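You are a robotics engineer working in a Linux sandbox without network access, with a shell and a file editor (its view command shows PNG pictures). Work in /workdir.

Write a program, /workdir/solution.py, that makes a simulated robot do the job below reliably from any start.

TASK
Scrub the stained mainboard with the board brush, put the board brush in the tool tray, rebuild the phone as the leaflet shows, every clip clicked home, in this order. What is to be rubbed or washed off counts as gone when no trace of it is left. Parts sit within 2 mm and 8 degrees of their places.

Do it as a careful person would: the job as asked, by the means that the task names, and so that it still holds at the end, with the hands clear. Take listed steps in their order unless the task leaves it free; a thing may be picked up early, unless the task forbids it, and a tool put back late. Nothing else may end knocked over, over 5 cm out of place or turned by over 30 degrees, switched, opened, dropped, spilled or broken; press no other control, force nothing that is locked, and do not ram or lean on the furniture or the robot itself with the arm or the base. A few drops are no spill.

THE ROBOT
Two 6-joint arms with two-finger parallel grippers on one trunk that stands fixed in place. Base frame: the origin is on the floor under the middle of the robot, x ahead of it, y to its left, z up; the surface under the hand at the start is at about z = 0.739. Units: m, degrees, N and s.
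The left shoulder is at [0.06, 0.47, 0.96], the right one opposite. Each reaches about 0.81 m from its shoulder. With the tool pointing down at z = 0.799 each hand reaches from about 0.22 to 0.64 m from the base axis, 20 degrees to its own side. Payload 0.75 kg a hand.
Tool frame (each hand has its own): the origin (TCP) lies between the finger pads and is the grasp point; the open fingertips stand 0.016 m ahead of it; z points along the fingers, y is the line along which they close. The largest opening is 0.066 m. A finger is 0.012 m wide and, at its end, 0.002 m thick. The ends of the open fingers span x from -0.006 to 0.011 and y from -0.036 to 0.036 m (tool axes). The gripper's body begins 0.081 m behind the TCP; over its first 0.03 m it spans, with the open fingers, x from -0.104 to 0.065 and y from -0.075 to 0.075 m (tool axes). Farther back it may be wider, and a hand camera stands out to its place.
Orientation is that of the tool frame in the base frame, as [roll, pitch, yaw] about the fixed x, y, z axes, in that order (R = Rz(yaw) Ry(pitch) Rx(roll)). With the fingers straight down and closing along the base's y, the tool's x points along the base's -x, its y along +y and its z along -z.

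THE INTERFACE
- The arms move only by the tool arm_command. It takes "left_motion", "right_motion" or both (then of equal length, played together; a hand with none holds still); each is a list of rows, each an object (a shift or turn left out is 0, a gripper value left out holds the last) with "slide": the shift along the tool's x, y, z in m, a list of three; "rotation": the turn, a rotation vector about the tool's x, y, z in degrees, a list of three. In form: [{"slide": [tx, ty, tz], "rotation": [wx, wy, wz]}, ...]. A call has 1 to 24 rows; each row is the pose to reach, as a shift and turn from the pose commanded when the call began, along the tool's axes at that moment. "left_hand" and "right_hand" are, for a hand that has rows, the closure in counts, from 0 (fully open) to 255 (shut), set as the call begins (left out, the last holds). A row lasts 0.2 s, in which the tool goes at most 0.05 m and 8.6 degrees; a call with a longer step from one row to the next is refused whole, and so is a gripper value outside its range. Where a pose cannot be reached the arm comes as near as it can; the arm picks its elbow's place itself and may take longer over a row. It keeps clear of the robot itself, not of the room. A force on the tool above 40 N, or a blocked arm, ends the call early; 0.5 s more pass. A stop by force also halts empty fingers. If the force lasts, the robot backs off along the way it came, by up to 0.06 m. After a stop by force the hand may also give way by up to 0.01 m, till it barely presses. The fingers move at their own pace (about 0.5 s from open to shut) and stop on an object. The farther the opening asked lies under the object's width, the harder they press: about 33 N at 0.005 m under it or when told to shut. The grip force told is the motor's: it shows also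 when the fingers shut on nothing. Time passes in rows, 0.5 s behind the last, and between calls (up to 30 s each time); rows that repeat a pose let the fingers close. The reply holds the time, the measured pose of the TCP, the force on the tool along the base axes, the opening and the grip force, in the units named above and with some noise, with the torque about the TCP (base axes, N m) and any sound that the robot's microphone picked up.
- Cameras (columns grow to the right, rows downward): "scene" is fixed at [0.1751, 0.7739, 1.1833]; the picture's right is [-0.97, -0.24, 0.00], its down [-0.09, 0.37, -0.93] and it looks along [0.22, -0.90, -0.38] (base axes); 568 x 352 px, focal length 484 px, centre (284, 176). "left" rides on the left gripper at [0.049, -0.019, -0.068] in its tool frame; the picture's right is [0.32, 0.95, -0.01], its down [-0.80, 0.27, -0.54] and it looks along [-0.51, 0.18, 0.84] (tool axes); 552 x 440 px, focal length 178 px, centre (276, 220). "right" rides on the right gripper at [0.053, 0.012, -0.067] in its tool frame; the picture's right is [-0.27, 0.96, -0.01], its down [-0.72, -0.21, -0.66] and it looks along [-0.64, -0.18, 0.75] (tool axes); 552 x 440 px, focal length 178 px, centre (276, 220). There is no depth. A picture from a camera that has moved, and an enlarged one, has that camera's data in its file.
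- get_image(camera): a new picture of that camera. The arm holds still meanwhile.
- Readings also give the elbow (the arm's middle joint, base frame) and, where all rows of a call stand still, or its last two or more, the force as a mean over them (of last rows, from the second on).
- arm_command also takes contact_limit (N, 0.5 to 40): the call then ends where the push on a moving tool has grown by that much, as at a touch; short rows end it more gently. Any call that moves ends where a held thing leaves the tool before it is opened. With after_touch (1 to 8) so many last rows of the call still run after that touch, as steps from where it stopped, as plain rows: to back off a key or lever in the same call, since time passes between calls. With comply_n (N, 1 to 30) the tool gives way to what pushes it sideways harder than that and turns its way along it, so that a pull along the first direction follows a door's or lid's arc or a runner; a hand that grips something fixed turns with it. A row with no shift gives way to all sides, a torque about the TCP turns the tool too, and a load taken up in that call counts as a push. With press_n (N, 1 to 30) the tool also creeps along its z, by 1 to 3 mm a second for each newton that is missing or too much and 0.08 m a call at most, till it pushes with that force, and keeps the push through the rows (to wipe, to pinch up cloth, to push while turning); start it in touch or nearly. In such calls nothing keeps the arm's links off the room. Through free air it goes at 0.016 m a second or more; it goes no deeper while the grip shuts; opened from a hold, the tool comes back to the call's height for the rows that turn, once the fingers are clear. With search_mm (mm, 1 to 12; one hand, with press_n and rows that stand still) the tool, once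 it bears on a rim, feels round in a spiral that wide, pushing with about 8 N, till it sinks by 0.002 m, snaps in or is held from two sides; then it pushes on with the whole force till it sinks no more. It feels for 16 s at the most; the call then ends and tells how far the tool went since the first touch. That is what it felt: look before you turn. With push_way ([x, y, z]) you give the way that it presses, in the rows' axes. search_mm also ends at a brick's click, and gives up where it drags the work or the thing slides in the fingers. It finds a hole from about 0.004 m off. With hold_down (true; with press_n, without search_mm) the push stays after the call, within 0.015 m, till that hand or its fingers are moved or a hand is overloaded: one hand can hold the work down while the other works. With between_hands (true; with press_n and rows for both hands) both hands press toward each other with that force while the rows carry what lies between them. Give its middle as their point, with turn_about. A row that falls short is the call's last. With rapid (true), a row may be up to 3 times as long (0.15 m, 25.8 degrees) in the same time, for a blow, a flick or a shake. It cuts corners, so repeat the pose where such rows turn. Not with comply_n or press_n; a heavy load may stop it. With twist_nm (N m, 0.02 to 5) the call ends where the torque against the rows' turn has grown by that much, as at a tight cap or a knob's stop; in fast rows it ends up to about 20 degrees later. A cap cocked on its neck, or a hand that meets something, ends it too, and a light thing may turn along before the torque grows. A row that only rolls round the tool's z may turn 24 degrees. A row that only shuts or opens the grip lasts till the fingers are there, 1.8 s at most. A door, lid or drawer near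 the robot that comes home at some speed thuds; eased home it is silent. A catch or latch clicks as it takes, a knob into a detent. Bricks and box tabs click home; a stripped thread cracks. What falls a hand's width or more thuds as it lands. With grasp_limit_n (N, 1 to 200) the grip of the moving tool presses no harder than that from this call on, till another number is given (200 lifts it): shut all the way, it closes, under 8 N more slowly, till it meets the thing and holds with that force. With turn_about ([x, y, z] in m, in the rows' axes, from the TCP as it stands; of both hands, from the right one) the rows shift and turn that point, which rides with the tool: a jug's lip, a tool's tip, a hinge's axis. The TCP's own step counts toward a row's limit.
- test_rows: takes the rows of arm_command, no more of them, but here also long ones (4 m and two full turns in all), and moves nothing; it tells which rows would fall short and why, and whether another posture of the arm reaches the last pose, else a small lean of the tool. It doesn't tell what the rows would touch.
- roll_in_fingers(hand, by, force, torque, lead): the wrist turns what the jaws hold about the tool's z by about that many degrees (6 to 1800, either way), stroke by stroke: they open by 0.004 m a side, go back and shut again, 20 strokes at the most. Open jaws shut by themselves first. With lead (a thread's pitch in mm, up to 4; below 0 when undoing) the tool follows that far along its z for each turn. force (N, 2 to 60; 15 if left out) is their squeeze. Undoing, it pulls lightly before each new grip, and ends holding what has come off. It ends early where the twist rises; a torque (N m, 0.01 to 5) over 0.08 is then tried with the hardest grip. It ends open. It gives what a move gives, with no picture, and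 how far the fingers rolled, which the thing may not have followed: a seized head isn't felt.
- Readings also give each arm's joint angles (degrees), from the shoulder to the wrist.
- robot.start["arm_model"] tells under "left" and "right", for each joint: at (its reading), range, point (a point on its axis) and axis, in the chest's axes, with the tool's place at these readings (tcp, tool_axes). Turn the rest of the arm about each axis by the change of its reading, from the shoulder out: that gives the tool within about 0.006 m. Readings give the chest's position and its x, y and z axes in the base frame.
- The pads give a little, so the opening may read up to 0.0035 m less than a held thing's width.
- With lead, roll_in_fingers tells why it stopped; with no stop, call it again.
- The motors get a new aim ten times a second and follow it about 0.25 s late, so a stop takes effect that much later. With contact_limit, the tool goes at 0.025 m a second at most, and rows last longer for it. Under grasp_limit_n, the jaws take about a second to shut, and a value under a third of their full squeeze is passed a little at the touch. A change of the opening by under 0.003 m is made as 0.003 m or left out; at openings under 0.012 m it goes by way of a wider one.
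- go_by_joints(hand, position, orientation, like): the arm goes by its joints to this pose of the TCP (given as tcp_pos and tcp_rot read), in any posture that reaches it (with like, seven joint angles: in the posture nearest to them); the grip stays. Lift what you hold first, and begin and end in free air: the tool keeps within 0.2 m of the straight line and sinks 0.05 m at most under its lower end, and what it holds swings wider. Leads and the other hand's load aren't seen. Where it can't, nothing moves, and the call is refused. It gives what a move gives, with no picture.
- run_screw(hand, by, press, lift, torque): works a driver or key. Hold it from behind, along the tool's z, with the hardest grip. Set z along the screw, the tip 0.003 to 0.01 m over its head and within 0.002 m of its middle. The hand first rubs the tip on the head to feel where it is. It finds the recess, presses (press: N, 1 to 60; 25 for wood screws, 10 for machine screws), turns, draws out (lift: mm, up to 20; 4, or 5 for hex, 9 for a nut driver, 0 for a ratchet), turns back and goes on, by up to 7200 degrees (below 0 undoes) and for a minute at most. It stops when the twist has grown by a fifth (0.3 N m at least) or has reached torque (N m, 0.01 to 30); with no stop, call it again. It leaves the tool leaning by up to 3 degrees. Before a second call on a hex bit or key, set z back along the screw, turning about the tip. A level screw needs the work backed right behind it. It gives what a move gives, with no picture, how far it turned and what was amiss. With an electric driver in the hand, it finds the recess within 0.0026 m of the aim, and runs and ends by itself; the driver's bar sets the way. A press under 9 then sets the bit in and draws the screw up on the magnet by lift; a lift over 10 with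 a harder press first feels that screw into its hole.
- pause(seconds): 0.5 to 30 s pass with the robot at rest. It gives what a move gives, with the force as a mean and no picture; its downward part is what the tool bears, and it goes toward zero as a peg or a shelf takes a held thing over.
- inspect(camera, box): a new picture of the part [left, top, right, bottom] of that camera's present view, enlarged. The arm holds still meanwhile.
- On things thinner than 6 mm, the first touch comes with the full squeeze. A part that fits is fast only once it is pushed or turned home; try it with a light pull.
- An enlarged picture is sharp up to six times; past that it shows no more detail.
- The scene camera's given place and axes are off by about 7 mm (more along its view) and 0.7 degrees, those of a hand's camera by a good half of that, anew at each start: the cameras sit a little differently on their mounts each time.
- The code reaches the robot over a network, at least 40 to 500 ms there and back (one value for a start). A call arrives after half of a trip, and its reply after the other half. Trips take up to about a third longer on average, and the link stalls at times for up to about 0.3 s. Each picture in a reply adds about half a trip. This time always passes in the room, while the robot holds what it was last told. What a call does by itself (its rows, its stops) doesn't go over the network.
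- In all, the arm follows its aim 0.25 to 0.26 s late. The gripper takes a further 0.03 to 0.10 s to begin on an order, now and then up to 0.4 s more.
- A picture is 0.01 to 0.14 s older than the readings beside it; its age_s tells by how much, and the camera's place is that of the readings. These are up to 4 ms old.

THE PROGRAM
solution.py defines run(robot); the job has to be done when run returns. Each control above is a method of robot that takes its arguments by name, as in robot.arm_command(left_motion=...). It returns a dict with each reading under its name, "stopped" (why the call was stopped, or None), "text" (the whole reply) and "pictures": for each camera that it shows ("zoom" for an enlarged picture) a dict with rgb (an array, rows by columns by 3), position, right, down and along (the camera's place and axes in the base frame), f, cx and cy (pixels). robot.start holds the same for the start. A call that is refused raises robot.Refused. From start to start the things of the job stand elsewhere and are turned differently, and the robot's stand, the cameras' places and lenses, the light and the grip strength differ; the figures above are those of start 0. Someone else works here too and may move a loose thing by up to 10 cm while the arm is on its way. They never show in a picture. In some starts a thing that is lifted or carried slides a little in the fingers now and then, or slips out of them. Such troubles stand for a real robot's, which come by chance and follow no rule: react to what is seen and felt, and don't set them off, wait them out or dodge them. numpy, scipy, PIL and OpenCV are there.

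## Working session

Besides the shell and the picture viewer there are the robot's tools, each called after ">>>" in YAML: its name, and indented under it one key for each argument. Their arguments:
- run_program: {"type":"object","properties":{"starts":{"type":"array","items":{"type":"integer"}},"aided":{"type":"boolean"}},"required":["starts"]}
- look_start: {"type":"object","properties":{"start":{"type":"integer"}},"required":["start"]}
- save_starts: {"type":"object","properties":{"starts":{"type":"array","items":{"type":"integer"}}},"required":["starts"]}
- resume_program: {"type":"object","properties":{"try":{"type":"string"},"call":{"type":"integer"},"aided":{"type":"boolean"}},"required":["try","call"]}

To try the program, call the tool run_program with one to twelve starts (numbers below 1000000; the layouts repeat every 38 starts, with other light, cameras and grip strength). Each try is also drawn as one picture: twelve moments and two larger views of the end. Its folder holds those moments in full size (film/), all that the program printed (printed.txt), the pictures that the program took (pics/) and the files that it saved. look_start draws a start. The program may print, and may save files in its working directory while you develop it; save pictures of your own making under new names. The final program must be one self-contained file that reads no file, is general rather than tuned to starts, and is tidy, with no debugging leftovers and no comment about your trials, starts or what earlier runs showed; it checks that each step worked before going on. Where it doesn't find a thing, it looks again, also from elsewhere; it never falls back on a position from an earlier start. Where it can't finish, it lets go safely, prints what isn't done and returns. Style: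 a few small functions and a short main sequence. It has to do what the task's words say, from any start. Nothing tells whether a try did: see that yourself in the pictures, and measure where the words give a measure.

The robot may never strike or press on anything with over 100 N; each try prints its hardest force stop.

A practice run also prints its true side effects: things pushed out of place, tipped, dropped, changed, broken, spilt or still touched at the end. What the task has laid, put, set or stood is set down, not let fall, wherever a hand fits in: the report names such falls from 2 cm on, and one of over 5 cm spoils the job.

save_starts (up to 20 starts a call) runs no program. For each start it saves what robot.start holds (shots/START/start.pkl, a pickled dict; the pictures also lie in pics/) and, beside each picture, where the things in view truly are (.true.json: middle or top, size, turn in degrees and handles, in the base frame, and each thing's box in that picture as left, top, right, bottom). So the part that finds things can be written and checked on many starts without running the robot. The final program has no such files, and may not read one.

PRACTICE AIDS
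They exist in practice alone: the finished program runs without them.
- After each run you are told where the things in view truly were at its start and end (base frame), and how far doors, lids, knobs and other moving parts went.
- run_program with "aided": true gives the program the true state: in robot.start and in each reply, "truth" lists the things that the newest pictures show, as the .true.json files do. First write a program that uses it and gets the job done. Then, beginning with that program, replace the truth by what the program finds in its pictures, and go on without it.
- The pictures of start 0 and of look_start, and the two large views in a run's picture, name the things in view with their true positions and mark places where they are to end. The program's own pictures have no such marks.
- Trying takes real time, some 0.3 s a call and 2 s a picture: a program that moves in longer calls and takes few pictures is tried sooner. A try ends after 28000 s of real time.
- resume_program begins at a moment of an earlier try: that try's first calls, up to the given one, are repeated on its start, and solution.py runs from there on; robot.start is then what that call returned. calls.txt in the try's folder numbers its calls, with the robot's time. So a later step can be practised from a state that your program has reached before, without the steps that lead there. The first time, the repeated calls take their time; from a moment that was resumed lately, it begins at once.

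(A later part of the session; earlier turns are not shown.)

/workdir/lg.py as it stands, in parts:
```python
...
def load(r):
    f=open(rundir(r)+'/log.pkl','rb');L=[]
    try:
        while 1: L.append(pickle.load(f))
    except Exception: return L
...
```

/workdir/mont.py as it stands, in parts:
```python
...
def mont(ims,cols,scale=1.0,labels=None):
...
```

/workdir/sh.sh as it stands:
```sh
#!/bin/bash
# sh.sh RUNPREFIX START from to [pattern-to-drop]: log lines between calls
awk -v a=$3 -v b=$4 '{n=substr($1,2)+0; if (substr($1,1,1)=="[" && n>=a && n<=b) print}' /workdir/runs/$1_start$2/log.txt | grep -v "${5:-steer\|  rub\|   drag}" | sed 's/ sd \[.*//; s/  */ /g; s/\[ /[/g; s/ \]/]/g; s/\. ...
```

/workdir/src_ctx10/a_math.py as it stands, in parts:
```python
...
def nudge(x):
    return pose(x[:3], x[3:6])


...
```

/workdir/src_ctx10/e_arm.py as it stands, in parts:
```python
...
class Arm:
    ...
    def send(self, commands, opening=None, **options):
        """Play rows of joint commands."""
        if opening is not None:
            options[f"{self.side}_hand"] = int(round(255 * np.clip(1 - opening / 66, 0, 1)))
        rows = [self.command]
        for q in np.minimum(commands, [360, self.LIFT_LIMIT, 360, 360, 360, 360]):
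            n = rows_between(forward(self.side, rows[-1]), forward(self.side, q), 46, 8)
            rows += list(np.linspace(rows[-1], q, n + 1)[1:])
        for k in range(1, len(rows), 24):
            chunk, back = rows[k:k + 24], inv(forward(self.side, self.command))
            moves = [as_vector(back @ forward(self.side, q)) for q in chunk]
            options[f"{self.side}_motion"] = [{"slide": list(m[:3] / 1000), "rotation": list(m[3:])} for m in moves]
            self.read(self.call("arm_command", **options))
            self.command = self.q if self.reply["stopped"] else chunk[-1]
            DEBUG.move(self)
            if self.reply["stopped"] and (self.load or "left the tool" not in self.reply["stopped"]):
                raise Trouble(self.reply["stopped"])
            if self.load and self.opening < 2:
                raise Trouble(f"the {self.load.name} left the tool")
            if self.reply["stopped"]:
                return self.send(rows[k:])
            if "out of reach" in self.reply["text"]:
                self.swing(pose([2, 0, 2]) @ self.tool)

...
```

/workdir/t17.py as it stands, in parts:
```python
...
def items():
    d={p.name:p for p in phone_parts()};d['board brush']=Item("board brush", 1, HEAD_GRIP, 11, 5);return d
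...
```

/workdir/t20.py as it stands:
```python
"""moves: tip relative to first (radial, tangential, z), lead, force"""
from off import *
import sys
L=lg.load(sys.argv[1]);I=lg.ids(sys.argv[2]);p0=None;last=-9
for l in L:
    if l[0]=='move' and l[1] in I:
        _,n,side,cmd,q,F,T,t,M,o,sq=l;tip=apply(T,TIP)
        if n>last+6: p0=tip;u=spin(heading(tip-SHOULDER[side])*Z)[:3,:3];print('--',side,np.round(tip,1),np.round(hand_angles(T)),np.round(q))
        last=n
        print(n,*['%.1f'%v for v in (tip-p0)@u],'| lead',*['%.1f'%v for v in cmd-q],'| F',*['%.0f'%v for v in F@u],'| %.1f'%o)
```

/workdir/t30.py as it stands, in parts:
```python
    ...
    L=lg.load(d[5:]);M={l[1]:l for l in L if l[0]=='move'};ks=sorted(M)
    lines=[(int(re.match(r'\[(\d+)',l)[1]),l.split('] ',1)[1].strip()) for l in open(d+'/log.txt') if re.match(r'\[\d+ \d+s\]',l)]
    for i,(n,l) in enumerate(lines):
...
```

```bash
cd /workdir && cat > t32.py <<'E'
"""settle sequences: python3 t32.py RUNprefix name [maxlen]"""
import sys,re,glob,numpy as np
for d in sorted(glob.glob('runs/'+sys.argv[1]+'*')):
    cur=None;out={}
    for l in open(d+'/log.txt'):
        m=re.match(r'\[(\d+) \d+s\] (.*)',l)
        if not m: continue
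        n,l=int(m[1]),m[2]
        if l.startswith('CHECKP'): cur=l if re.search(sys.argv[2],l) else None;out[cur]=[]
        if not cur: continue
        V=[np.array(v.split(),float) for v in re.findall(r'\[([-\d. e]*)\]',l)];o=out[cur]
        f=lambda v:','.join('%.1f'%x for x in v).replace('-0.0','0').replace('0.0','0')
        if l.startswith('hover'):
            if o and o[-1].startswith('H'): o.pop()
            o.append('H%d(%s)'%(n,f(V[0][[0,1,2,5]])))
        if l.startswith('MISFIT'): o.append('M%s(%s t%.0f y%.0f%s)'%(re.search(r'q 0(\S+)',l)[1][:2],f(V[0][:3]),np.hypot(*V[0][3:5]),V[0][5],'/%d'%((V[1][3]+45)%90-45) if len(V)>1 else ''))
        if l.startswith('touch'): o.append('h'+l.split()[-1][:-1])
        if l.startswith('press'): c=re.search(r'(\d+):\S+C',l);o.append('P%s'%('C'+c[1] if c else l.split()[-1].split(':')[0]))
        if l.startswith('   drag') and o[-1]!='D': o.append('D')
        if l.startswith('TROUBLE'): o.append('!'+l.split()[-1] if 'stopped' not in l else '!slip' if 'left the' in l else '!force')
        if 'heard: pop' in l: o.append('POP')
    for c,o in out.items():
        if c: print(d.split('start')[1],c.split()[2][:6],' '.join(o)[:int(sys.argv[3]) if len(sys.argv)>3 else 260])
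E
python3 t32.py 040 'shield|cover|ribbon' 230 | grep -v '^97'
```

```text
112 link H1823(0.4,-0.2,4.8,-0.2) M.9(0,-0.7,2.0 t1 y-0/-1) h1.2 PC12 M.9(0,0,0.2 t1 y-0/-1)
112 board !slip !slip !shield H2044(0.3,-0.4,2.7,0.2) M.9(0.1,-0.2,1.1 t0 y0/0) h1.5 PC17 M.9(-0.1,0.1,0 t0 y-2/-2)
112 back !place !place !place !place !place !place
76 link H1623(0,-0.4,4.0,-0.1) M.9(0.5,0.5,1.3 t2 y-0/0) h0.9 PC12 M.9(0.3,0.1,0.6 t2 y-0/0)
76 board H1722(0.1,-0.1,3.0,0) M.9(0.4,-0.3,1.3 t0 y-0/0) h1.0 PC12 M.9(0.1,-0.1,0.2 t0 y0/0)
76 back !slip H2215(-0.1,0.3,3.0,0) M.8(-0.2,0,-0.7 t1 y-0/-2) h0.1 P27 M.8(-0.4,0.1,-0.7 t1 y-0/-2) h-0.7 P27 M.8(-0.1,0.1,-1.1 t1 y-0/-2) h-1.0 P27 M.8(-0.4,0.1,-1.1 t1 y-0/-2) h-0.7 P27 M.8(-0.4,0.1,-1.2 t0 y-0/-2) h-1.0 P27 M.8(-0.3,-
77 link H1953(-0.2,-0.3,4.5,-0.1) M.9(0.2,-0.2,1.1 t1 y0/0) h0.9 PC12 M.9(0.1,0.3,-0.1 t1 y-0/0)
77 board H2099(-0.2,-0.1,3.7,-0.1) M.8(-0.2,-0.2,1.4 t1 y-1/0) h1.0 PC12 M.8(-0.1,0,0.3 t1 y-0/0)
77 back !fingers !was !fingers !fingers !fingers !cover
79 link !place !place !place !place !place !place
79 board !fingers H2613(-0.4,1.1,3.3,-0.3) !fingers !shield !slip !slip H2814(0.1,-0.6,2.0,-0.1) M.8(-0.5,0.1,1.4 t1 y1/1) h0.9 PC17 M.8(-0.3,0.1,0.2 t2 y-0/-1)
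79 back !fingers H3143(0,0.3,5.7,0.1) M.8(0,-0.2,0.5 t0 y-0/-1) h-1.1 PC17 M.8(0,0,-1.8 t0 y-0/-1)
80 link H1859(-0.6,0.2,5.2,0.1) M.9(2.3,-0.8,1.6 t2 y-0/0) h0.8 D M.9(-0.2,0.1,1.4 t2 y-0/0) h1.2 PC12 M.9(0,-0.1,0.4 t2 y-0/-1)
80 board !shield !fingers !fingers H2246(-0.1,0,2.3,0) M.8(0.2,-0.1,1.4 t1 y1/0) h1.4 PC17 M.8(0.2,-0.1,0.3 t1 y-0/-1)
80 back !cover !place !place !place !place !place
81 link H3524(0.1,2.2,11.4,0) M.8(0.6,-2.2,3.0 t2 y0/0) h1.1 D M.8(-0.6,0.9,1.0 t1 y2/2) h0.8 PC7 M.8(-0.7,0.4,0.3 t1 y2/2)
81 board !fingers !slip !shield !slip !shield H3926(-0.1,-0.3,3.0,0.3) M.8(0.1,0,1.3 t1 y1/1) h1.6 PC12 M.8(-0.1,0,0 t0 y-2/-1)
81 back !slip !slip !cover !slip H4475(-0.2,-0.1,4.9,0.4) !fingers !fingers
86 link H2451(-0.4,0,4.9,0) M.9(0.4,0.1,1.4 t1 y-0/0) h0.8 PC12 M.9(0.2,0,0.1 t1 y-0/0)
86 board H2602(0.4,-0.5,3.0,-0.1) M.8(-0.4,0.1,1.4 t1 y0/0) h1.4 PC17 M.8(-0.1,-0.1,0.3 t0 y0/0)
86 back H2883(0.1,-0.2,4.1,-0.1) M.8(-0.5,-0.6,0.1 t0 y-0/-1) h-0.2 PC12 M.8(0.1,0,-1.6 t0 y-0/0)
87 link !place !place !place !place !place !place
87 board H2106(0.1,0.5,3.8,0) M.8(-0.6,0,0.6 t0 y2/2) h0.3 PC17 M.8(-1.5,-0.3,-1.0 t1 y2/3)
87 back !fingers !was H2458(-1.5,0.3,3.2,0.2) !fingers H2565(2.1,-1.5,5.4,-0.2) !fingers H2641(-0.1,-0.2,3.1,-0.1) M.8(-0.3,0,-0.1 t1 y-0/0) h0.0 PC17 M.8(-0.1,0.1,-1.6 t0 y0/0)
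89 link H2729(0.3,0.3,6.1,-0.1) M.9(0.3,0.5,1.6 t1 y0/0) h1.6 PC12 M.9(0.3,0.1,0.5 t1 y0/0)
89 board H2868(0.1,-0.5,3.8,0.2) M.8(0,0.2,0.8 t1 y-0/0) h0.5 PC12 M.8(-0.2,0.1,-0.2 t1 y-1/-1)
89 back H3135(-0.2,0.1,5.5,-0.1) M.8(-0.7,0.3,-1.0 t1 y-0/0) h-0.9 PC12 M.8(-0.1,-0.1,-1.4 t0 y-0/0)
90 link H2213(0,0.4,4.1,0.1) M.9(-0.3,0.4,1.6 t1 y0/0) h0.4 PC7 M.9(0,-0.1,0.4 t1 y0/0)
90 board !fingers H2390(-0.1,-0.1,2.6,0.1) M.8(-0.2,0.1,1.4 t0 y0/1) h0.9 PC17 M.8(-0.3,-0.1,0.2 t0 y-1/-1)
90 back !fingers !was !cover !cover !cover H2926(0.1,0,3.6,0) M.8(-1.2,-0.6,0.6 t1 y-0/1) h-4.7 M.8(1.5,-0.1,-2.3 t0 y0/1) h-5.0 M.8(2.2,1.1,-3.6 t0 y0/1) !seat
96 link H2492(0,-0.5,4.0,-0.1) M.8(-0.2,0.3,1.8 t1 y0/0) h1.9 PC7 M.8(-0.3,-0.2,0.7 t1 y1/1)
96 board H2644(-0.2,0.2,3.5,0.2) M.9(-0.4,0,0.6 t0 y1/1) h1.4 PC12 M.9(-0.5,0.1,-0.4 t1 y1/1)
96 back !fingers !cover !cover !cover !cover !cover
```

```bash
cd /workdir && cat > t33.py <<'E'
"""searches: python3 t33.py RUN START from to : INSPECT lines near the truth"""
import sys,re,numpy as np
a,b=int(sys.argv[3]),int(sys.argv[4]);far=[];last=None
for l in open('runs/%s_start%s/log.txt'%tuple(sys.argv[1:3])):
    m=re.match(r'\[(\d+) \d+s\] INSPECT (\d+) (.*) h(\d+) score (\S+) like (\S+) \[(.*?)\] off \S+ tilt (\S+) yaw \S+ true \[(.*?)\] (\S+)',l)
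    if m and a<=int(m[1])<=b:
        p,t=np.array(m[7].split(),float),np.array(m[9].split(),float)
        if m[9]+m[10]!=last: last=m[9]+m[10];print('\n',m[3],'true',t,m[10],end=': ')
        if np.hypot(*(p[:2]-t))<20: print('#%s h%s %s z%.0f t%s;'%(m[2],m[4],m[5],p[2],m[8]),end=' ')
        else: far.append(float(m[5]))
print('\n  others',len(far),sorted(far)[-4:])
E
python3 t33.py 040 77 360 713; python3 t33.py 040 86 568 933; python3 t33.py 040 76 1769 2084;python3 t33.py 040 81 728 1247; python3 t33.py 040 81 1386 1830; python3 t33.py 040 112 2367 2720; python3 t33.py 040 77 2986 3391;  python3 t33.py 040 79 2100 2366;  python3 t33.py 040 87 1902 1930; grep -h 'END \(selfie\|coin\)' runs/040_start{77,86,81}/log.txt; grep -h 'END \(finger\|back\)' runs/040_start{76,86,89}/log.txt
```

```text
 selfie camera true [526.  42.] 105: 
  others 24 [1.1, 1.11, 1.12, 1.12]

 coin motor true [529. 128.] 90: #86 h51 0.86 z-11 t76; #91 h280 1.11 z6 t84; #92 h51 0.96 z-6 t79; 
  others 23 [1.1, 1.12, 1.13, 1.35]

 fingerprint sensor true [448.  40.] 180: #321 h280 0.40 z17 t2; #328 h280 0.70 z17 t3; 
  others 17 [0.71, 0.72, 0.73, 0.74]

 coin motor true [632. 168.] 0: #110 h51 1.39 z2 t3; 
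 coin motor true [628. 171.] 0: #116 h51 1.44 z3 t4; 
 coin motor true [466. -28.] 44: 
  others 32 [1.2, 1.26, 1.34, 1.47]

 earpiece true [530. -62.] 90: #186 h280 1.35 z26 t91; #187 h53 1.29 z49 t56; #190 h280 1.34 z26 t90; #194 h280 1.34 z25 t90; #195 h53 1.59 z50 t124; #201 h280 1.33 z25 t91; #202 h53 1.60 z52 t124; 
  others 24 [1.43, 1.47, 1.52, 1.57]

 camera bezel true [ 558. -245.] 82: #409 h63 0.79 z5 t166; #410 h280 0.84 z26 t168; #412 h280 0.83 z25 t166; #413 h280 0.90 z20 t177; #414 h63 0.90 z20 t174; #422 h280 0.83 z27 t168; 
  others 18 [0.88, 0.89, 0.92, 0.99]

 camera bezel true [423.  58.] 180: #479 h63 1.63 z3 t180; 
 camera bezel true [325. 136.] 180: #485 h63 1.75 z3 t180; 
 camera bezel true [341. -16.] 90: #491 h63 0.66 z21 t167; #502 h280 0.64 z6 t175; #506 h280 0.64 z6 t174; 
  others 16 [0.76, 0.82, 0.83, 0.84]

 flat battery true [ 533. -267.] 0: #284 h280 1.46 z13 t1; #285 h91 1.65 z12 t1; 
 link ribbon true [ 454. -266.] 0: 
  others 6 [1.09, 1.13, 1.14, 1.3]

 link ribbon true [ 435. -250.] 0: 
  others 3 [1.16, 1.22, 1.23]
[3397 4125s] END selfie camera [-82.4  45.    0.   18. ] tilt 90 want [-67.    6.5   3.4]
[3397 4125s] END coin motor [-67.1 -23.7   3.  164. ] tilt 0 want [-67.  -24.    3.4]
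[4725 6035s] END selfie camera [-66.7   7.7   3.  -90. ] tilt 0 want [-67.    6.5   3.4]
[4725 6035s] END coin motor [-167.4   64.   -17.   170. ] tilt 90 want [-67.  -24.    3.4]
[6429 8587s] END selfie camera [-66.8   7.6   3.   90. ] tilt 0 want [-67.    6.5   3.4]
[6429 8587s] END coin motor [-67.1 -23.6   3.   22. ] tilt 6 want [-67.  -24.    3.4]
[2792 3354s] END fingerprint sensor [-93.5  71.  -20.  -60. ] tilt 180 want [-36.    0.    8.1]
[2792 3354s] END back cover [-0.  0.  8.  1.] tilt 0 want [0.  0.  8.6]
[4725 6035s] END fingerprint sensor [-36.5   0.3   8.  -47. ] tilt 0 want [-36.    0.    8.1]
[4725 6035s] END back cover [0. 0. 8. 0.] tilt 0 want [0.  0.  8.6]
[3295 3879s] END fingerprint sensor [ -35.8   -0.7    8.  -151. ] tilt 0 want [-36.    0.    8.1]
[3295 3879s] END back cover [-0.  0.  8.  0.] tilt 0 want [0.  0.  8.6]
```

```bash
cd /workdir && python3 t30.py 040 'wide|main|loud|charg|batt|brush' bad | cut -c1-130 | sed 's/left the tool.*/SLIP/' ; python3 t30.py 040 . | awk '{n[$1]++} END{for(k in n) printf "%s:%d ",k,n[k]; print ""}'; python3 t30.py 040 . | grep -v '^97' | awk '{for(i=1;i<=NF;i++) if($i=="feel" && $(i+1)!="low" && $(i+1)<3 && $(i+1)>-3) {k=$3 ($3=="camera"?"bezel":""); s[k]+=$(i+1);q[k]+=$(i+1)^2;n[k]++}} END{for(k in n) printf "%s %.2f (%.2f) n%d; ",k,s[k]/n[k],sqrt(q[k]/n[k]-(s[k]/n[k])^2),n[k]; print ""}'
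```

```text
112 742 wide 7.4 of 10.8 lean5 D feel 2.71 low 1.80 y-0.5 mv -0.1 0.1 -0.1 L -0.0 -0.3 +0 the fingers missed the wide ca
112 769 wide 10.1 of 10.8 lean5 D feel 2.62 low 1.56 y-0.1 mv -0.7 0.1 -1.0 L -0.1 -0.4 +113 the wide camera SLIP
112 1076 main 9.4 of 12.7 lean5 D feel -0.09 low 1.81 y0.5 mv 1.6 -2.2 3.9 L -2.4 -0.5 +3 SLIP
76 1253 charging 19.8 of 19.9 lean6 S feel -0.35 low 0.31 y0.0 mv -1.8 -2.9 -3.1 L -0.5 -0.4 +6 the charging board does not co
76 1315 charging 34.1 of 34.9 lean0 S feel -0.52 low -0.03 y-0.8 mv -0.3 0.0 2.2 L -2.5 -0.4 +3 SLIP
77 1230 stained main32.0 of 33.0 lean20 D feel 0.26 low 0.08 y-0.2 mv 0.2 -1.2 0.0 L -0.4 -0.3 +53 the stained mainboard is not t
86 1449 wide 12.6 of 10.8 lean41 S feel  low 2.39 y0.0 mv -0.8 -2.6 -0.1 L -1.6 -0.3 +0 the fingers missed the wide ca
86 1486 wide 12.6 of 10.8 lean31 S feel  low 3.07 y0.5 mv -0.6 0.6 0.5 L -2.3 -0.7 +0 the fingers missed the wide ca
86 1521 wide 10.1 of 10.8 lean30 D feel  low 3.14 y0.5 mv 0.9 -0.8 0.4 L -0.4 -0.6 +14 SLIP
87 304 brush 11.6 of 13.0 lean20 D feel  low 4.05 y0.5 mv -0.1 0.1 -0.3 L -0.3 -0.6 +5 SLIP
89 2275 charging 0.0 of 34.9 lean-1 S feel -0.47 low -0.29 y0.8 mv 3.5 3.0 5.3 L -2.9 0.2 +0 the fingers missed the chargin
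90 1397 stained main32.1 of 33.0 lean20 D feel 0.10 low 0.22 y1.5 mv 0.2 -2.0 -0.2 L -0.4 -0.3 +47 the stained mainboard is not t
97 212 brush 9.5 of 10.2 lean10 D feel  low 13.09 y0.8 mv 2.7 0.2 1.7 L -1.5 -0.4 +6 SLIP
97 417 brush 12.5 of 13.0 lean10 D feel  low 4.34 y-0.8 mv -0.4 -0.5 -0.8 L -0.6 -0.4 +5 SLIP
97 2800 wide 10.0 of 10.8 lean0 S feel 0.68 low 1.72 y0.3 mv -0.7 -0.5 -0.1 L -1.0 -0.3 +4 SLIP
97 5379 main 12.3 of 12.7 lean0 S feel 0.77 low 2.18 y-0.2 mv 0.7 -0.4 0.9 L -1.8 -0.3 +3 SLIP
97 5584 main 12.3 of 12.7 lean0 S feel 0.69 low 1.28 y0.3 mv 0.4 -1.3 1.4 L -2.0 -0.3 +3 SLIP
97 6688 flat battery 54.2 of 55.2 lean5 S feel  low 1.12 y0.1 mv 0.2 0.8 -0.8 L -0.5 -0.4 +3 SLIP
76:24 77:32 79:26 80:31 81:42 86:25 87:21 89:27 90:36 96:34 97:156 112:24 
camerabezel -0.45 (0.61) n23; coin 0.27 (0.57) n16; flat 1.29 (0.34) n6; loudspeaker -0.24 (0.22) n19; earpiece 0.07 (0.27) n16; fingerprint -0.04 (0.42) n11; back -0.45 (0.43) n6; main 0.42 (0.40) n14; shield -0.22 (0.53) n32; link -0.27 (0.29) n9; charging -0.29 (0.38) n23; stained 0.03 (0.20) n7; wide 0.71 (0.90) n15; selfie 0.72 (0.66) n18; 
```

```bash
cd /workdir && cat > mf.py <<'E'
"""montage of fit pictures from several runs: python3 mf.py RUN scale start:ids ..."""
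import sys,cv2,lg,numpy as np
from mont import mont
ims=[];sc=float(sys.argv[2])
for a in sys.argv[3:]:
    s,i=a.split(':');I=lg.ids(i)
    for l in lg.load('%s_start%s'%(sys.argv[1],s)):
        if l[0]=='fit' and l[1] in I:
            im=cv2.imdecode(l[10],1);ims.append(im[:150] if not im[150:].any() else im)
cv2.imwrite('v/a.png',mont(ims,min(len(ims),int(1600/300/sc)),sc))
E
python3 mf.py 040 1.3 86:86,91,92 76:321 81:110,186,187,195 112:409,414 77:479,491 79:317 87:280; sed -n '/^class Shape/,/^TIP = /p' src/b_shapes.py | head -125
```

```text
class Shape:
    """Points along the edges of some prisms, and a height map that tells which of them an eye sees."""
    CELL = 0.07

    def __init__(self, prisms):
        self.prisms = prisms = sorted(prisms, key=lambda prism: prism[2])
        extent = np.ptp(np.concatenate([rings(prism[0])[0] for prism in prisms]), axis=0).max()
        self.step = np.clip(extent / 60, 0.5, 1.5)
        traces = [self.trace(ring, foot, top) for outline, foot, top, _ in prisms for ring in rings(outline)]
        self.points, self.ways = np.hsplit(np.concatenate(traces), 2)
        self.low, self.high = self.points.min(0), self.points.max(0)
        self.labels = np.zeros(self.cell(self.high + 1).astype(int)[::-1], np.uint8)
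        for label, prism in enumerate(prisms, 1):
            cv2.fillPoly(self.labels, [np.int32(self.cell(ring) * 16) for ring in rings(prism[0])], label, shift=4)
        self.tops = np.array([-1e3] + [prism[2] for prism in prisms])
        self.colours = np.log(12 + np.array([np.full(3, np.nan if c is None else c, float)
                                             for c in [None] + [prism[3] for prism in prisms]]))
        self.face = np.median(self.tops[self.labels[::4, ::4][self.labels[::4, ::4] > 0]])
        self.radius = norm(self.points - self.face * Z, axis=1).max()
        self.hull = np.r_[self.points[::3], self.points[::3] * [1, 1, 0]]

    def trace(self, ring, foot, top):
        """Rows of point and direction along the edges of one wall."""
        sides = np.roll(ring, -1, 0) - ring
        ends, ways = np.cumsum(norm(sides, axis=1)), unit(sides)
        along = np.arange(self.step / 2, ends[-1], self.step)
        i = np.searchsorted(ends, along)
        flat = ring[i] + sides[i] + ways[i] * (along - ends[i])[:, None]
        rows = [np.c_[flat, np.full(len(i), z), ways[i], np.zeros(len(i))] for z in (top, foot) if z is not None]
        if foot is not None:
            rows += [[[*corner, z, *Z]] for corner in ring[(ways * np.roll(ways, 1, 0)).sum(1) < 0.5]
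                     for z in np.arange(foot + self.step, top - self.step / 2, self.step)]
        return np.concatenate(rows)

    def cell(self, points):
        return (points[..., :2] - self.low[:2] + 1) / self.CELL

    def label(self, points):
        i = (self.cell(points) + 0.5).astype(int)
        rows, columns = self.labels.shape
        return self.labels[i[..., 1].clip(0, rows - 1), i[..., 0].clip(0, columns - 1)]

    def clearance(self, points, margin):
        """How far the lowest of these points is above the shape, were they this far off to any side."""
        tops = np.max([self.tops[self.label(points[..., :2] + shift)] for shift in disc(2 * margin)[::4]], 0)
        return (points[..., 2] - tops).min(-1)

    def corners(self, least=5):
        low, high = np.minimum(self.low, -least), np.maximum(self.high, least)
        return np.c_[rect(low[0], high[0], low[1], high[1]), np.zeros(4)]

    def cast(self, eye, points):
        """For the rays through these points: the prism hit, whether on its side, and how far before the point."""
        axis = np.argmax(abs(eye) * [1, 1, max(2, self.radius / 4)])
        levels = np.arange(self.low[axis] - 0.25, self.high[axis] + 0.5, 0.25)
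        levels = np.union1d(levels, self.tops[1:] if axis == 2 else [])[::-1 if eye[axis] > 0 else 1]
        rays, rows = unit(points - eye), np.arange(len(points))
        depth = (levels - points[:, [axis]]) / rays[:, [axis]]
        samples = points[:, None] + rays[:, None] * depth[..., None]
        labels, z = self.label(samples), samples[..., 2]
        hit = (self.low[2] < z + 1e-4) & (z - 1e-4 < self.tops[labels])
        k = hit.argmax(1)
        label, before = np.where(hit.any(1), labels[rows, k], 0), z[rows, k - 1]
        side = (self.low[2] < before + 1e-4) & (before - 1e-4 < self.tops[label])
        return np.where(before + 1e-4 < self.low[2], label > 0, label), side, np.where(label > 0, -depth[rows, k], -1e3)

    def edges(self, eye):
        """The edge points that the eye sees, their directions and the change of colour across them."""
        across = 0.17 * unit(np.cross(self.points - eye, self.ways))
        (a, side_a, near_a), (b, side_b, near_b) = (self.cast(eye, self.points + s * across) for s in (-1, 1))
        distinct = np.where(side_a & side_b, abs(near_a - near_b) > 1, (a != b) | (side_a != side_b))
        seen = distinct & (abs(np.maximum(near_a, near_b)) < 0.8) & (np.minimum(near_a, near_b) < 0.2)
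        return self.points[seen], self.ways[seen], (self.colours[b] - self.colours[a])[seen]

    def drawing(self, cell, background, attitude):
        """Its colours and its area from above when it is turned so, with the middle of its face in the middle."""
        n = int(self.radius / cell) + 4
        steps = (np.arange(-3 * n, 3 * n) + 0.5) * cell / 3
        points = (np.stack(np.meshgrid(steps, steps), -1) @ attitude[:2, :3] + self.face * Z).reshape(-1, 3)
        label, side = self.cast(1e4 * attitude[2, :3], points)[:2] if tilt(attitude) else (self.label(points), False)
        palette = np.c_[np.exp(self.colours), np.ones(len(self.colours))]
        palette[np.isnan(palette[:, 0]), :3] = 0.8 * background
        palette[0, :3], palette[0, 3] = background, 0
        fine = np.float32(palette)[label]
        fine[side] *= [0.7, 0.7, 0.7, 1]
        return cv2.resize(fine.reshape(6 * n, 6 * n, 4), (2 * n, 2 * n), interpolation=cv2.INTER_AREA)


TIP = np.array([3.2, 0, 17.0])      # the middle of the shut fingers' end, in the tool's axes
```

View /workdir/v/a.png

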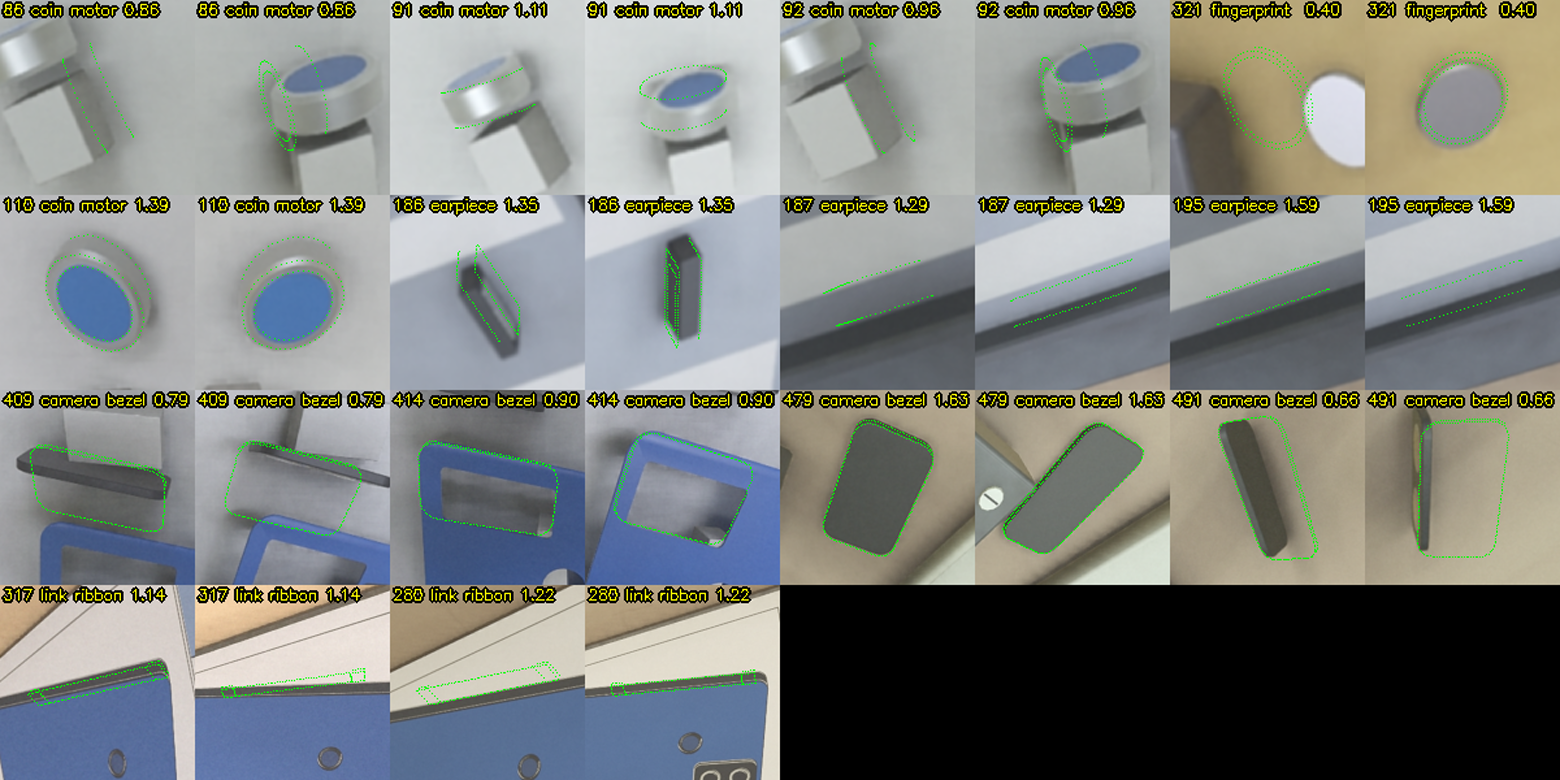

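```bash
cd /workdir
python3 t32.py 040 'selfie|wide|main c' 250 | grep -v '^97' | awk 'NF>8 || /!/' ; python3 t32.py 040 'coin|earp|finger|loud|charg|batt|7 stained' 200 | grep -v '^97' | awk 'NF>14'
```

```text
112 wide !camera H881(-1.1,10.2,4.1,-3.1) !tool H1016(-0.1,-0.3,1.8,-0.1) M.6(-0.1,-0.5,1.0 t4 y0/0) h1.3 PC12
112 main !slip H1175(0,0.1,3.7,0.2) M.7(0,-0.4,1.0 t1 y1/1) h1.3 PC7
76 selfie !camera H392(-0.1,-0.4,2.9,-0.1) M.5(-0.2,0.8,1.5 t8 y0/1) h1.3 PC27
77 selfie !slip
77 wide !was H1038(0,0,3.2,0.3) M.6(-0.3,-0.1,0.9 t1 y0/0) h1.0 PC7
79 main H1291(-0.1,-0.2,4.9,-0.3) M.7(0.3,-0.3,1.1 t1 y0/0) h1.2 P27 M.7(-0.3,3.3,0.9 t12 y-0/0) h1.7 D M.6(-0.3,3.3,0.9 t13 y-0/0) h1.5 D M.6(0.3,-0.1,1.0 t1 y3/3) h1.6 PC12
81 selfie H462(0.3,0.7,7.2,0.4) M.4(-0.1,-0.5,0.2 t5 y-0/0) h-4.9 M.4(-0.9,-1.3,1.1 t3 y-0/0) h-4.9 M.4(-0.9,-1.3,1.1 t2 y-0/0) !seat H651(-0.2,0.2,2.6,0.2) M.5(-0.2,-1.1,2.0 t6 y-0/0) h0.9 PC12
81 wide H1937(0.1,0.2,2.0,0.3) M.6(0,0,0.9 t1 y-0/0) h1.6 P27 M.6(0.5,-0.3,1.2 t4 y-0/0) h1.2 D M.6(0.3,-0.2,1.1 t3 y3/2) h1.2 P27 M.6(0.4,-0.2,1.4 t7 y0/1) h1.6 PC7
86 selfie !slip !slip H494(-0.2,0.1,2.7,0.1) M.5(-0.5,-0.4,1.7 t6 y0/0) h1.0 PC7
86 wide H1268(2.2,0.3,7.9,-0.7) M.3(-2.0,-0.6,0 t2 y0/-4) h-6.1 M.3(-1.9,-0.6,-1.0 t2 y0/-10) h-5.9 M.3(-1.3,0.1,-0.4 t8 y-1/0) !seat !camera !camera !slip H1641(-0.2,0.1,2.7,0.1) M.7(0.1,0.1,1.2 t2 y2/1) h1.3 PC17
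89 selfie H772(-0.2,-0.2,2.6,0) M.5(-0.3,0.1,0.6 t4 y2/3) h0.9 P22 M.6(-0.8,-0.3,0.8 t3 y1/1) h0.7 D M.6(0.2,-0.3,1.0 t5 y0/0) h0.5 P22 M.5(0.6,-0.1,1.8 t5 y-0/-2) h0.9 D M.6(-0.9,0.3,0.9 t5 y-1/0) h0.4 P27
89 wide H1711(0.2,-0.2,3.9,0) M.7(5.7,-0.7,1.6 t2 y6/7) !home H1764(0,-0.2,2.9,0.3) M.6(0,0.4,1.0 t2 y-0/0) h1.2 PC7
90 selfie H511(-0.5,3.4,6.8,-1.1) M.4(-0.5,-0.2,0.1 t19 y1/0) h-4.2 M.4(-0.5,-0.1,-0.2 t18 y1/2) h-4.2 M.4(-0.6,-0.1,-0.2 t19 y2/2) !seat H655(0.2,-0.1,2.7,0) M.4(0.8,-0.6,3.6 t9 y0/3) h1.3 PC17
96 selfie H569(0.6,0.6,7.2,0.5) M.4(-0.2,-0.1,0.2 t3 y0/0) h-1.2 P27 M.4(-0.2,-0.2,0.3 t3 y0/0) h-3.4 M.4(-0.2,-0.2,0.2 t3 y0/0) h-3.1 M.4(-0.2,-0.2,0.2 t4 y-0/0) !seat !slip H874(0.7,-2.1,17.1,0) !force H1113(0.1,0.1,3.1,-0.1) M.4(-1.9,-0.6,1.7 t6 y-0/0) h0.4
77 finger H2208(0.3,0.1,3.2,0.2) M.5(0.2,0.3,1.0 t10 y1/16) h-1.6 M.7(5.0,3.5,0.3 t1 y-22/25) !home !slip H2351(0.2,0.1,3.0,0) M.7(-0.4,0,1.4 t0 y0/32) h0.0 P27 M.8(-0.1,0,0.3 t0 y-3/24)
81 flat H2923(0.1,0,6.6,0) M.6(0.1,-0.2,5.0 t7 y1/1) h6.2 D M.8(4.6,6.0,5.7 t2 y-2/-2) h5.9 D M.8(5.7,6.1,5.7 t4 y-0/0) h6.1 D M.5(-0.1,-0.2,-3.3 t0 y-0/-9) h2.4 P7 M.6(0,0,-4.2 t1 y-0/-12) h1.6 D M.6(0.4,0,-
87 finger H2221(0.4,-0.2,2.1,-0.1) M.6(0,0.2,2.1 t15 y2/0) h1.4 M.7(0.2,0.5,1.5 t1 y-1/-1) h1.7 PC7 M.6(0.1,0.2,0.4 t9 y-1/-1)
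```

```bash
cd /workdir && for a in "81 355 462" "90 365 511" "96 420 569" "112 772 882" "81 3296 3524"; do ./sh.sh 040 $a 'load\|fit\|rose' | sed 's/from.*to//' | grep -v hover| head -5|cut -c1-100; echo; done; python3 t20.py 040_start90 372-400 | cut -c1-80; grep -h '  steer' runs/040*/log.txt | awk '{n++; s+=$4; if($4>=40) a++; else if($4>=20) b++} END{print n,s/n,a,b}'
```

```text
[381] steer 14  [0.14 0.15 0.32 0.03 -2.17 -0.15] q [47 47 89 12 -11 -5.]
[425] steer 40  [-0.09 -3.75 -0.24 2.69 0.13 0.42] q [46 47 89 4 -15 5.]
[438] steer 11  [-0.18 -0.11 -0.74 -1.28 0.3 -0.46] q [48 47 89 14 -15 -5.]
[450] steer 9  [-0.01 0.19 0.51 2.23 -0.29 0.24] q [48 48 88 12 -15 -2.]
[459] steer 5  [-0.25 0.02 -0.37 0.49 -0.56 0.06] q [49 48 89 19 -15 -8.]

[390] steer 14  [0.15 -0.14 0.64 0.07 -0.62 0.] q [42 63 43 18 50 -42.]
[433] steer 40  [0.3 -0.71 0.21 -0.48 -4.11 -0.22] q [37 58 70 87 33 -110.]
[468] steer 32  [-0.22 -0.26 0.5 -0.84 1.51 -0.3] q [37 59 71 97 34 -122.]
[488] steer 17  [-0.27 -0.1 -0.24 -0.23 2.76 -0.31] q [39 57 71 89 29 -117.]
[508] steer 17  [-0.2 -0.08 -0.37 0.27 -2.24 0.13] q [39 58 69 88 28 -110.]

[449] steer 18  [0.14 0.26 -0.05 -0.14 -0.79 -0.02] q [52 53 61 -5 58 21.]
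[491] steer 40  [0.61 2.07 -0.19 0.66 -12.39 -0.54] q [61 43 97 -93 26 107.]
[534] steer 40  [0.06 0.54 -0.17 -0.61 -2.13 -0.06] q [61 45 102 -122 34 139.]
[553] steer 16  [0.05 0.27 0.12 0.34 1.81 0.1] q [60 44 101 -121 32 137.]
[565] steer 9  [-0.05 -0.05 -0.07 -0.22 1.71 -0.04] q [60 44 101 -119 31 135.]

[794] steer 9  [0.15 0.06 -0.04 0.62 0.9 0.05] q [36 50 65 10 56 23.]
[836] steer 40  [0.32 0.73 0.15 -2.24 -0.47 -0.03] q [40 44 77 -4 39 34.]
[879] steer 40  [2.31 0.31 0.03 2.03 -2.98 0.09] q [41 41 88 -14 21 42.]
[882] TROUBLE the wide left the tool

[3349] steer 40  [3.11 0.05 -0.1 -0.16 1.26 0.11] q [40 62 38 -4 79 -92.]
[3392] steer 40  [3.08 0.27 1.54 0.14 1.16 0.08] q [39 63 37 -3 80 -92.]
[3434] steer 40  [3.4 -0.1 5.25 -0.28 1.79 -0.14] q [39 62 39 -1 78 -93.]
[3477] steer 40  [2.54 0.34 -0.08 -0.13 1.98 0.11] q [39 62 39 -1 79 -93.]
[3520] steer 40  [2.62 0.24 -0.7 -0.13 1.65 -0.03] q [38 62 37 -0 80 -94.]

-- left [530.2  -8.2 769.2] [-73.  30.] [ 42.  63.  43.  18.  50. -42.]
373 0.0 0.0 0.0 | lead 0.1 -0.9 0.0 0.4 -0.6 -0.6 | F -8 -1 3 | 7.0
377 0.5 -2.7 -3.7 | lead -0.1 -0.6 -0.5 0.2 -0.1 -0.2 | F -1 -1 4 | 7.0
378 0.6 -1.5 -0.9 | lead 0.1 -2.7 -0.3 -0.0 -0.4 0.2 | F 14 2 -6 | 7.0
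379 0.8 -1.8 -2.9 | lead -0.1 -0.6 -0.5 0.5 -0.0 -0.1 | F -0 0 3 | 7.0
380 -0.1 -1.4 -3.2 | lead -0.0 -2.8 -0.4 0.5 -0.2 -0.1 | F 3 0 -6 | 7.0
381 1.1 -1.6 -2.0 | lead -0.0 -1.7 -0.4 0.5 -0.2 -0.3 | F -7 -1 -1 | 7.0
382 1.2 -1.8 -0.7 | lead 0.0 -1.9 -0.2 0.2 -0.3 -0.2 | F 2 -1 -2 | 7.0
383 -0.1 -2.4 -3.9 | lead -0.0 -0.7 -0.4 0.2 -0.2 0.1 | F -6 -1 3 | 7.0
384 0.7 -1.7 -1.4 | lead 0.0 -2.7 -0.4 0.0 -0.3 0.3 | F 7 2 -6 | 7.0
385 2.2 -1.7 -0.4 | lead -0.0 -0.5 -0.4 0.2 0.1 0.1 | F 2 -0 4 | 7.0
386 1.1 -1.9 -3.8 | lead 0.0 -0.7 -0.5 -0.0 0.3 0.2 | F -9 -1 3 | 7.0
387 -0.1 -1.6 -2.6 | lead 0.0 -2.9 -0.1 0.3 -0.6 0.0 | F -0 0 -5 | 7.0
388 0.8 -1.1 -4.0 | lead -0.0 -1.7 -0.9 0.4 0.4 -0.0 | F 9 2 -4 | 7.0
389 1.6 -2.7 1.8 | lead 0.0 -2.5 -0.5 -0.0 -0.1 0.0 | F 22 1 -5 | 7.0
390 0.2 -1.9 -3.1 | lead -0.0 -0.6 -0.7 0.1 -0.0 0.2 | F -12 -1 2 | 7.0
394 1.3 -1.2 -3.0 | lead -0.4 -2.5 -0.4 0.6 -0.3 -0.2 | F 21 1 -5 | 7.0
395 1.3 -1.2 -3.5 | lead -0.3 -2.8 0.3 0.8 -1.1 -0.5 | F 20 2 -6 | 7.0
396 1.3 -1.2 -3.0 | lead -0.4 -2.4 -0.5 0.5 -0.1 -0.2 | F 19 1 -5 | 7.0
397 1.3 -1.1 -2.9 | lead -0.4 -2.5 -0.1 1.3 -0.5 -1.2 | F 17 2 -5 | 7.0
398 1.4 -1.1 -2.8 | lead -0.3 -2.8 0.4 0.9 -1.0 -0.8 | F 16 2 -5 | 7.0
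399 1.0 -1.2 -2.6 | lead -0.3 -2.6 0.1 1.2 -0.7 -1.0 | F 17 3 -5 | 7.0
400 1.0 -1.2 -2.5 | lead -0.3 -2.5 -0.1 0.6 -0.5 -0.5 | F 16 2 -6 | 7.0
1914 5.35632 29 108
```

```bash
cd /workdir && for a in "81 351 430" "90 360 440" "96 415 495" "112 769 840" "81 3292 3352"; do ./sh.sh 040 $a 'steer\|rose\|phone\|before' | cut -c1-100 | tail -n +4 | head -7; echo; done
```

```text
[355] fit 48 l selfie held q 0.75 s 0.6 [-2.33 -0.45 -1.69 -0.05 -0.23 0.04]
[367] load 0.39 0.83
[367] fit 51 l selfie held q 0.83 s 2.8 [4.12 0.74 3.87 0.06 -31.88 0.06]
[385] load 0.75 0.90
[385] fit 53 l selfie held q 0.90 s 1.9 [2.45 -4.75 2.81 0.05 -0.47 -1.07]
[385] hover [2.53 -5.11 5.9 -0.42 -2.87 -0.99] [0.7 -2.5 2.8]
[427] load 0.56 0.84

[364] fit 51 l selfie held q 0.69 s 0.9 [0.39 -2.55 -1.92 0.41 -0.02 -0.02]
[376] load 0.69 0.70
[376] fit 54 l selfie held q 0.69 s 0.8 [0.36 -2.52 -1.91 0.2 0.05 0.17]
[393] load 0.41 0.74
[393] fit 56 l selfie held q 0.74 s 3.0 [-0.89 6.35 4.66 31.53 -0.25 0.39]
[393] hover [-0.43 2.64 3.06 32.18 0.18 0.27] [-12.8 10.7 4.3]
[436] load 0.81 0.86

[419] fit 58 l selfie held q 0.53 s 0.6 [0.23 -1.45 -2.01 0.11 -0.04 0.05]
[431] load 0.59 0.59
[431] fit 61 l selfie held q 0.59 s 0.6 [0.24 -1.39 -1.96 -0.16 -0 0.02]
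[451] load 0.48 0.71
[451] fit 63 l selfie held q 0.71 s 4.4 [-1.25 4.68 6.62 49.95 0.19 0.06]
[451] hover [-1.02 1.18 5 50.59 -0.21 0.2] [-1.9 2.3 -0.6]
[494] load 0.56 0.62

[773] fit 136 l wide held q 0.43 s 2.2 [1 -2.76 -2.62 -2.75 -14.94 -6.05]
[785] load 0.42 0.53
[785] fit 139 l wide held q 0.42 s 0.9 [-0.27 -0.5 -0.84 -0.06 3.13 -2.16]
[796] load 0.37 0.51
[796] fit 141 l wide held q 0.51 s 3.8 [0.76 9.84 12.71 12.65 2.19 -1.39]
[796] hover [0.39 6.22 9.09 12.13 3.09 -1.73] [6.9 -4.9 -5.4]
[839] load 0.33 0.58

[3297] fit 444 r link ribbon held q 0.87 s 0.7 [0.12 0.02 0.01 -0.21 0.15 -0.03]
[3309] load 0.82 0.87
[3309] fit 447 r link ribbon held q 0.82 s 1.1 [-0.09 0.09 0.52 -0.24 0.43 -0.09]
[3352] load 0.77 0.85
[3352] fit 449 r link ribbon held q 0.77 s 2.7 [-0.02 -0.08 0.53 -0.1 1.13 0.11]
[3352] hover [0.29 3 4.52 -1.36 1.07 -0.02] [5.7 3.8 -4.6]
```

```bash
cd /workdir && cat > t34.py <<'E'
"""scale of parts from the first held fit, FEEL by ground, estimated z"""
from off import *
import sys,re,collections
S=collections.defaultdict(list);F=collections.defaultdict(list);Zs=collections.defaultdict(list);TH=collections.defaultdict(list)
for d in sorted(glob.glob('runs/'+sys.argv[1]+'*')):
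    L=lg.load(d[5:]);prev=None
    for l in L:
        if l[0]=='fit' and l[13] in (True,False):
            if l[13] and prev is not None and not prev[13] and prev[2]==l[2] and l[8]>.5:
                T=l[5];S[l[2]].append(norm(T[:3,3])/norm((T@nudge(l[7]))[:3,3]))
            prev=l
    z=0
    for l in open(d+'/log.txt'):
        m=re.search(r'INSPECT \d+ (.*) h(\d+) score (\S+) .*?\[(.*?)\]',l)
        if m and int(m[2])<200 and float(m[3])>1.25: z=float(m[4].split()[2]);Zs[m[1],z>8].append(z)
        m=re.search(r'FEEL (.*) (\S+) lean',l)
        if m: F[m[1],z>8].append(float(m[2]))
    tr=pickle.load(open(sorted(glob.glob(d+'/ck*.pkl'),key=lambda f:int(f.split('ck')[-1][:-4]))[0],'rb'))[4]
    for n,t in tr.items():
        if 'foot_top_z' in t: TH[n].append(1000*np.array([t['foot_top_z'][0]-tr['phone frame']['foot_top_z'][0]+.02,np.diff(t['foot_top_z'])[0],*t.get('size',[0,0])[:2]]))
md=lambda v:'%.2f(%d)'%(np.median(v),len(v)) if len(v) else '-'
for n in S: print(n[:14].ljust(14),'scale %.3f+-%.3f'%(np.median(S[n]),np.std(S[n])),'feel post',md(F[n,True]),'table',md(F[n,False]),'z post',md(Zs[n,True]),'low',md(Zs[n,False]),'true',np.round(np.mean(TH[n],0),1))
E
python3 t34.py 040; sed -n '/^PRISMS = /,/^PRISMS\["board brush/p' src/b_shapes.py | cut -c1-170
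```

```text
board brush    scale 0.979+-0.024 feel post - table - z post - low -0.70(38) true [ -0.   15.8 179.   15. ]
earpiece       scale 0.996+-0.006 feel post 0.03(13) table 0.33(5) z post 13.40(18) low -0.50(7) true [13.   3.5  8.  14. ]
wide camera    scale 0.996+-0.007 feel post 2.71(3) table 0.50(71) z post 18.05(6) low -0.20(78) true [ 2.8  7.  11.  11. ]
main camera    scale 1.000+-0.006 feel post - table 0.68(46) z post - low -0.40(49) true [ 1.3  6.5 13.  13. ]
stained mainbo scale 1.004+-0.008 feel post - table 0.10(7) z post 13.30(25) low 0.30(7) true [13.   3.4 59.  64. ]
loudspeaker    scale 0.999+-0.005 feel post -0.22(11) table -0.34(10) z post 12.90(12) low 0.25(10) true [13.   4.5 20.  27. ]
charging board scale 1.000+-0.008 feel post -0.35(17) table -0.24(8) z post 13.20(13) low 0.40(8) true [13.   4.3 20.  35. ]
flat battery   scale 0.998+-0.012 feel post - table 1.40(7) z post 12.45(12) low -0.30(7) true [13.2  4.9 74.  55. ]
link ribbon    scale 1.003+-0.008 feel post -0.27(10) table - z post 15.00(15) low - true [13.2  1.8 66.   6. ]
board shield   scale 0.999+-0.007 feel post -0.76(14) table -0.07(33) z post 14.75(12) low 0.90(33) true [13.2  1.5 32.  60. ]
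fingerprint se scale 1.013+-0.010 feel post 0.11(14) table - z post 13.30(14) low - true [13.  2. 12. 12.]
selfie camera  scale 0.979+-0.014 feel post 0.70(14) table 0.43(23) z post 12.60(14) low 0.10(25) true [13.   4.5  8.   8. ]
back cover     scale 1.001+-0.012 feel post -5.60(1) table -0.61(8) z post 19.00(42) low 1.70(12) true [ 16.3   2.  150.   68. ]
camera bezel   scale 1.001+-0.007 feel post -0.65(12) table -0.58(17) z post 12.95(16) low 0.15(18) true [13.2  2.3 34.  19. ]
coin motor     scale 0.986+-0.001 feel post 0.16(13) table 0.51(5) z post 12.65(12) low 1.90(9) true [13.   3.6 10.  10. ]
PRISMS = {
    "selfie camera": camera(7.85, 2.6, 5.9, 4.8, 3.7, DARK),
    "coin motor": capped(disc(9.8), 3.6, None, disc(7.6), BLUE),
    "earpiece": capped(box(7.4, 13.8, radius=.5), 3.5, DARK, box(4.45, 10.05), PLATE),
    "wide camera": camera(10.75, 4.4, 8.75, 6.3, 5.15, GOLD),
    "main camera": camera(12.7, 4.5, 10.3, 6.6, 6.15, None),
    "stained mainboard": [
        (polygon(3.65, 32.2, -10.45, 32.2, -10.45, 13.3, -29.35, 13.3, -29.35, -32.2, 29.35, -32.2, 29.35, -25.2,
                 3.65, -25.2), None, 2.1, TEAL),
        (box(10.5, 15, -3.6, 22.4), None, 3.3, PLATE), (box(12.8, 12.8, -19.7, -22.2), None, 3.3, PLATE),
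        (box(11.85, 3.95, -20.2, 9), None, 3.15, GOLD), (box(5.5, 4.75, 25.05, -28.7), 2.1, 3.3, DARK)],
    "loudspeaker": capped(box(20, 26.6, radius=3), 4.45, DARK, box(13.1, 18.1), PLATE),
    "charging board": [
        (box(19.85, 34.85, radius=3), None, 2, GREEN), (box(5.05, 6, -5.5, 10.95), None, 2.9, GOLD),
        (box(6.1, 4.6, -5.5, -13.75), 2, 2.85, DARK), (box(7.4, 8.6, 6.05, 10.5, 1), 2, 3.5, PLATE)],
    "flat battery": capped(box(74.6, 55.4, radius=.5), 4.9, DARK, rect(-37.3, -30.45, -27.7, 27.7), GOLD),
    "link ribbon": [(box(54.3, 6), None, 1.35, ORANGE)] + [(box(5.9, 6, x), 0, 1.55, None) for x in (-30.1, 30.1)],
    "board shield": [
        (polygon(16.2, 29.85, 2.6, 29.85, 2.6, 12.95, -16.2, 12.95, -16.2, -29.85, 16.2, -29.85), 0, 1, WHITE),
        ([disc(13.95, 6.3), disc(12.55, 6.3)], None, 1.3, DARK)]
    + [(box(2, .55, x, y), None, 1.3, DARK) for x, y in ((12.9, 26.9), (12.9, -26.9), (-12.7, -26.9), (-12.7, 10))],
    "fingerprint sensor": capped(disc(11.4), 1.7, None, disc(10.05), BLUE),
    "back cover": [([box(150.6, 69.6, radius=6), rect(-69.95, -41.1, 14.8, 28.9, 1), disc(13, -35.4)],
                    None, 1.6, BLUE)],
    "camera bezel": [(box(33.95, 19, radius=4), 0.2, 1.65, DARK)]
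    + [prism for x in (-8, 8) for prism in ((disc(11.2, x), None, 2, PLATE), (disc(8.25, x), None, 2.1, BLACK))],
}

PRISMS["board brush"] = [(np.r_[side, side[::-1] * [1, -1]], None, top, ORANGE) for side, top in (
```

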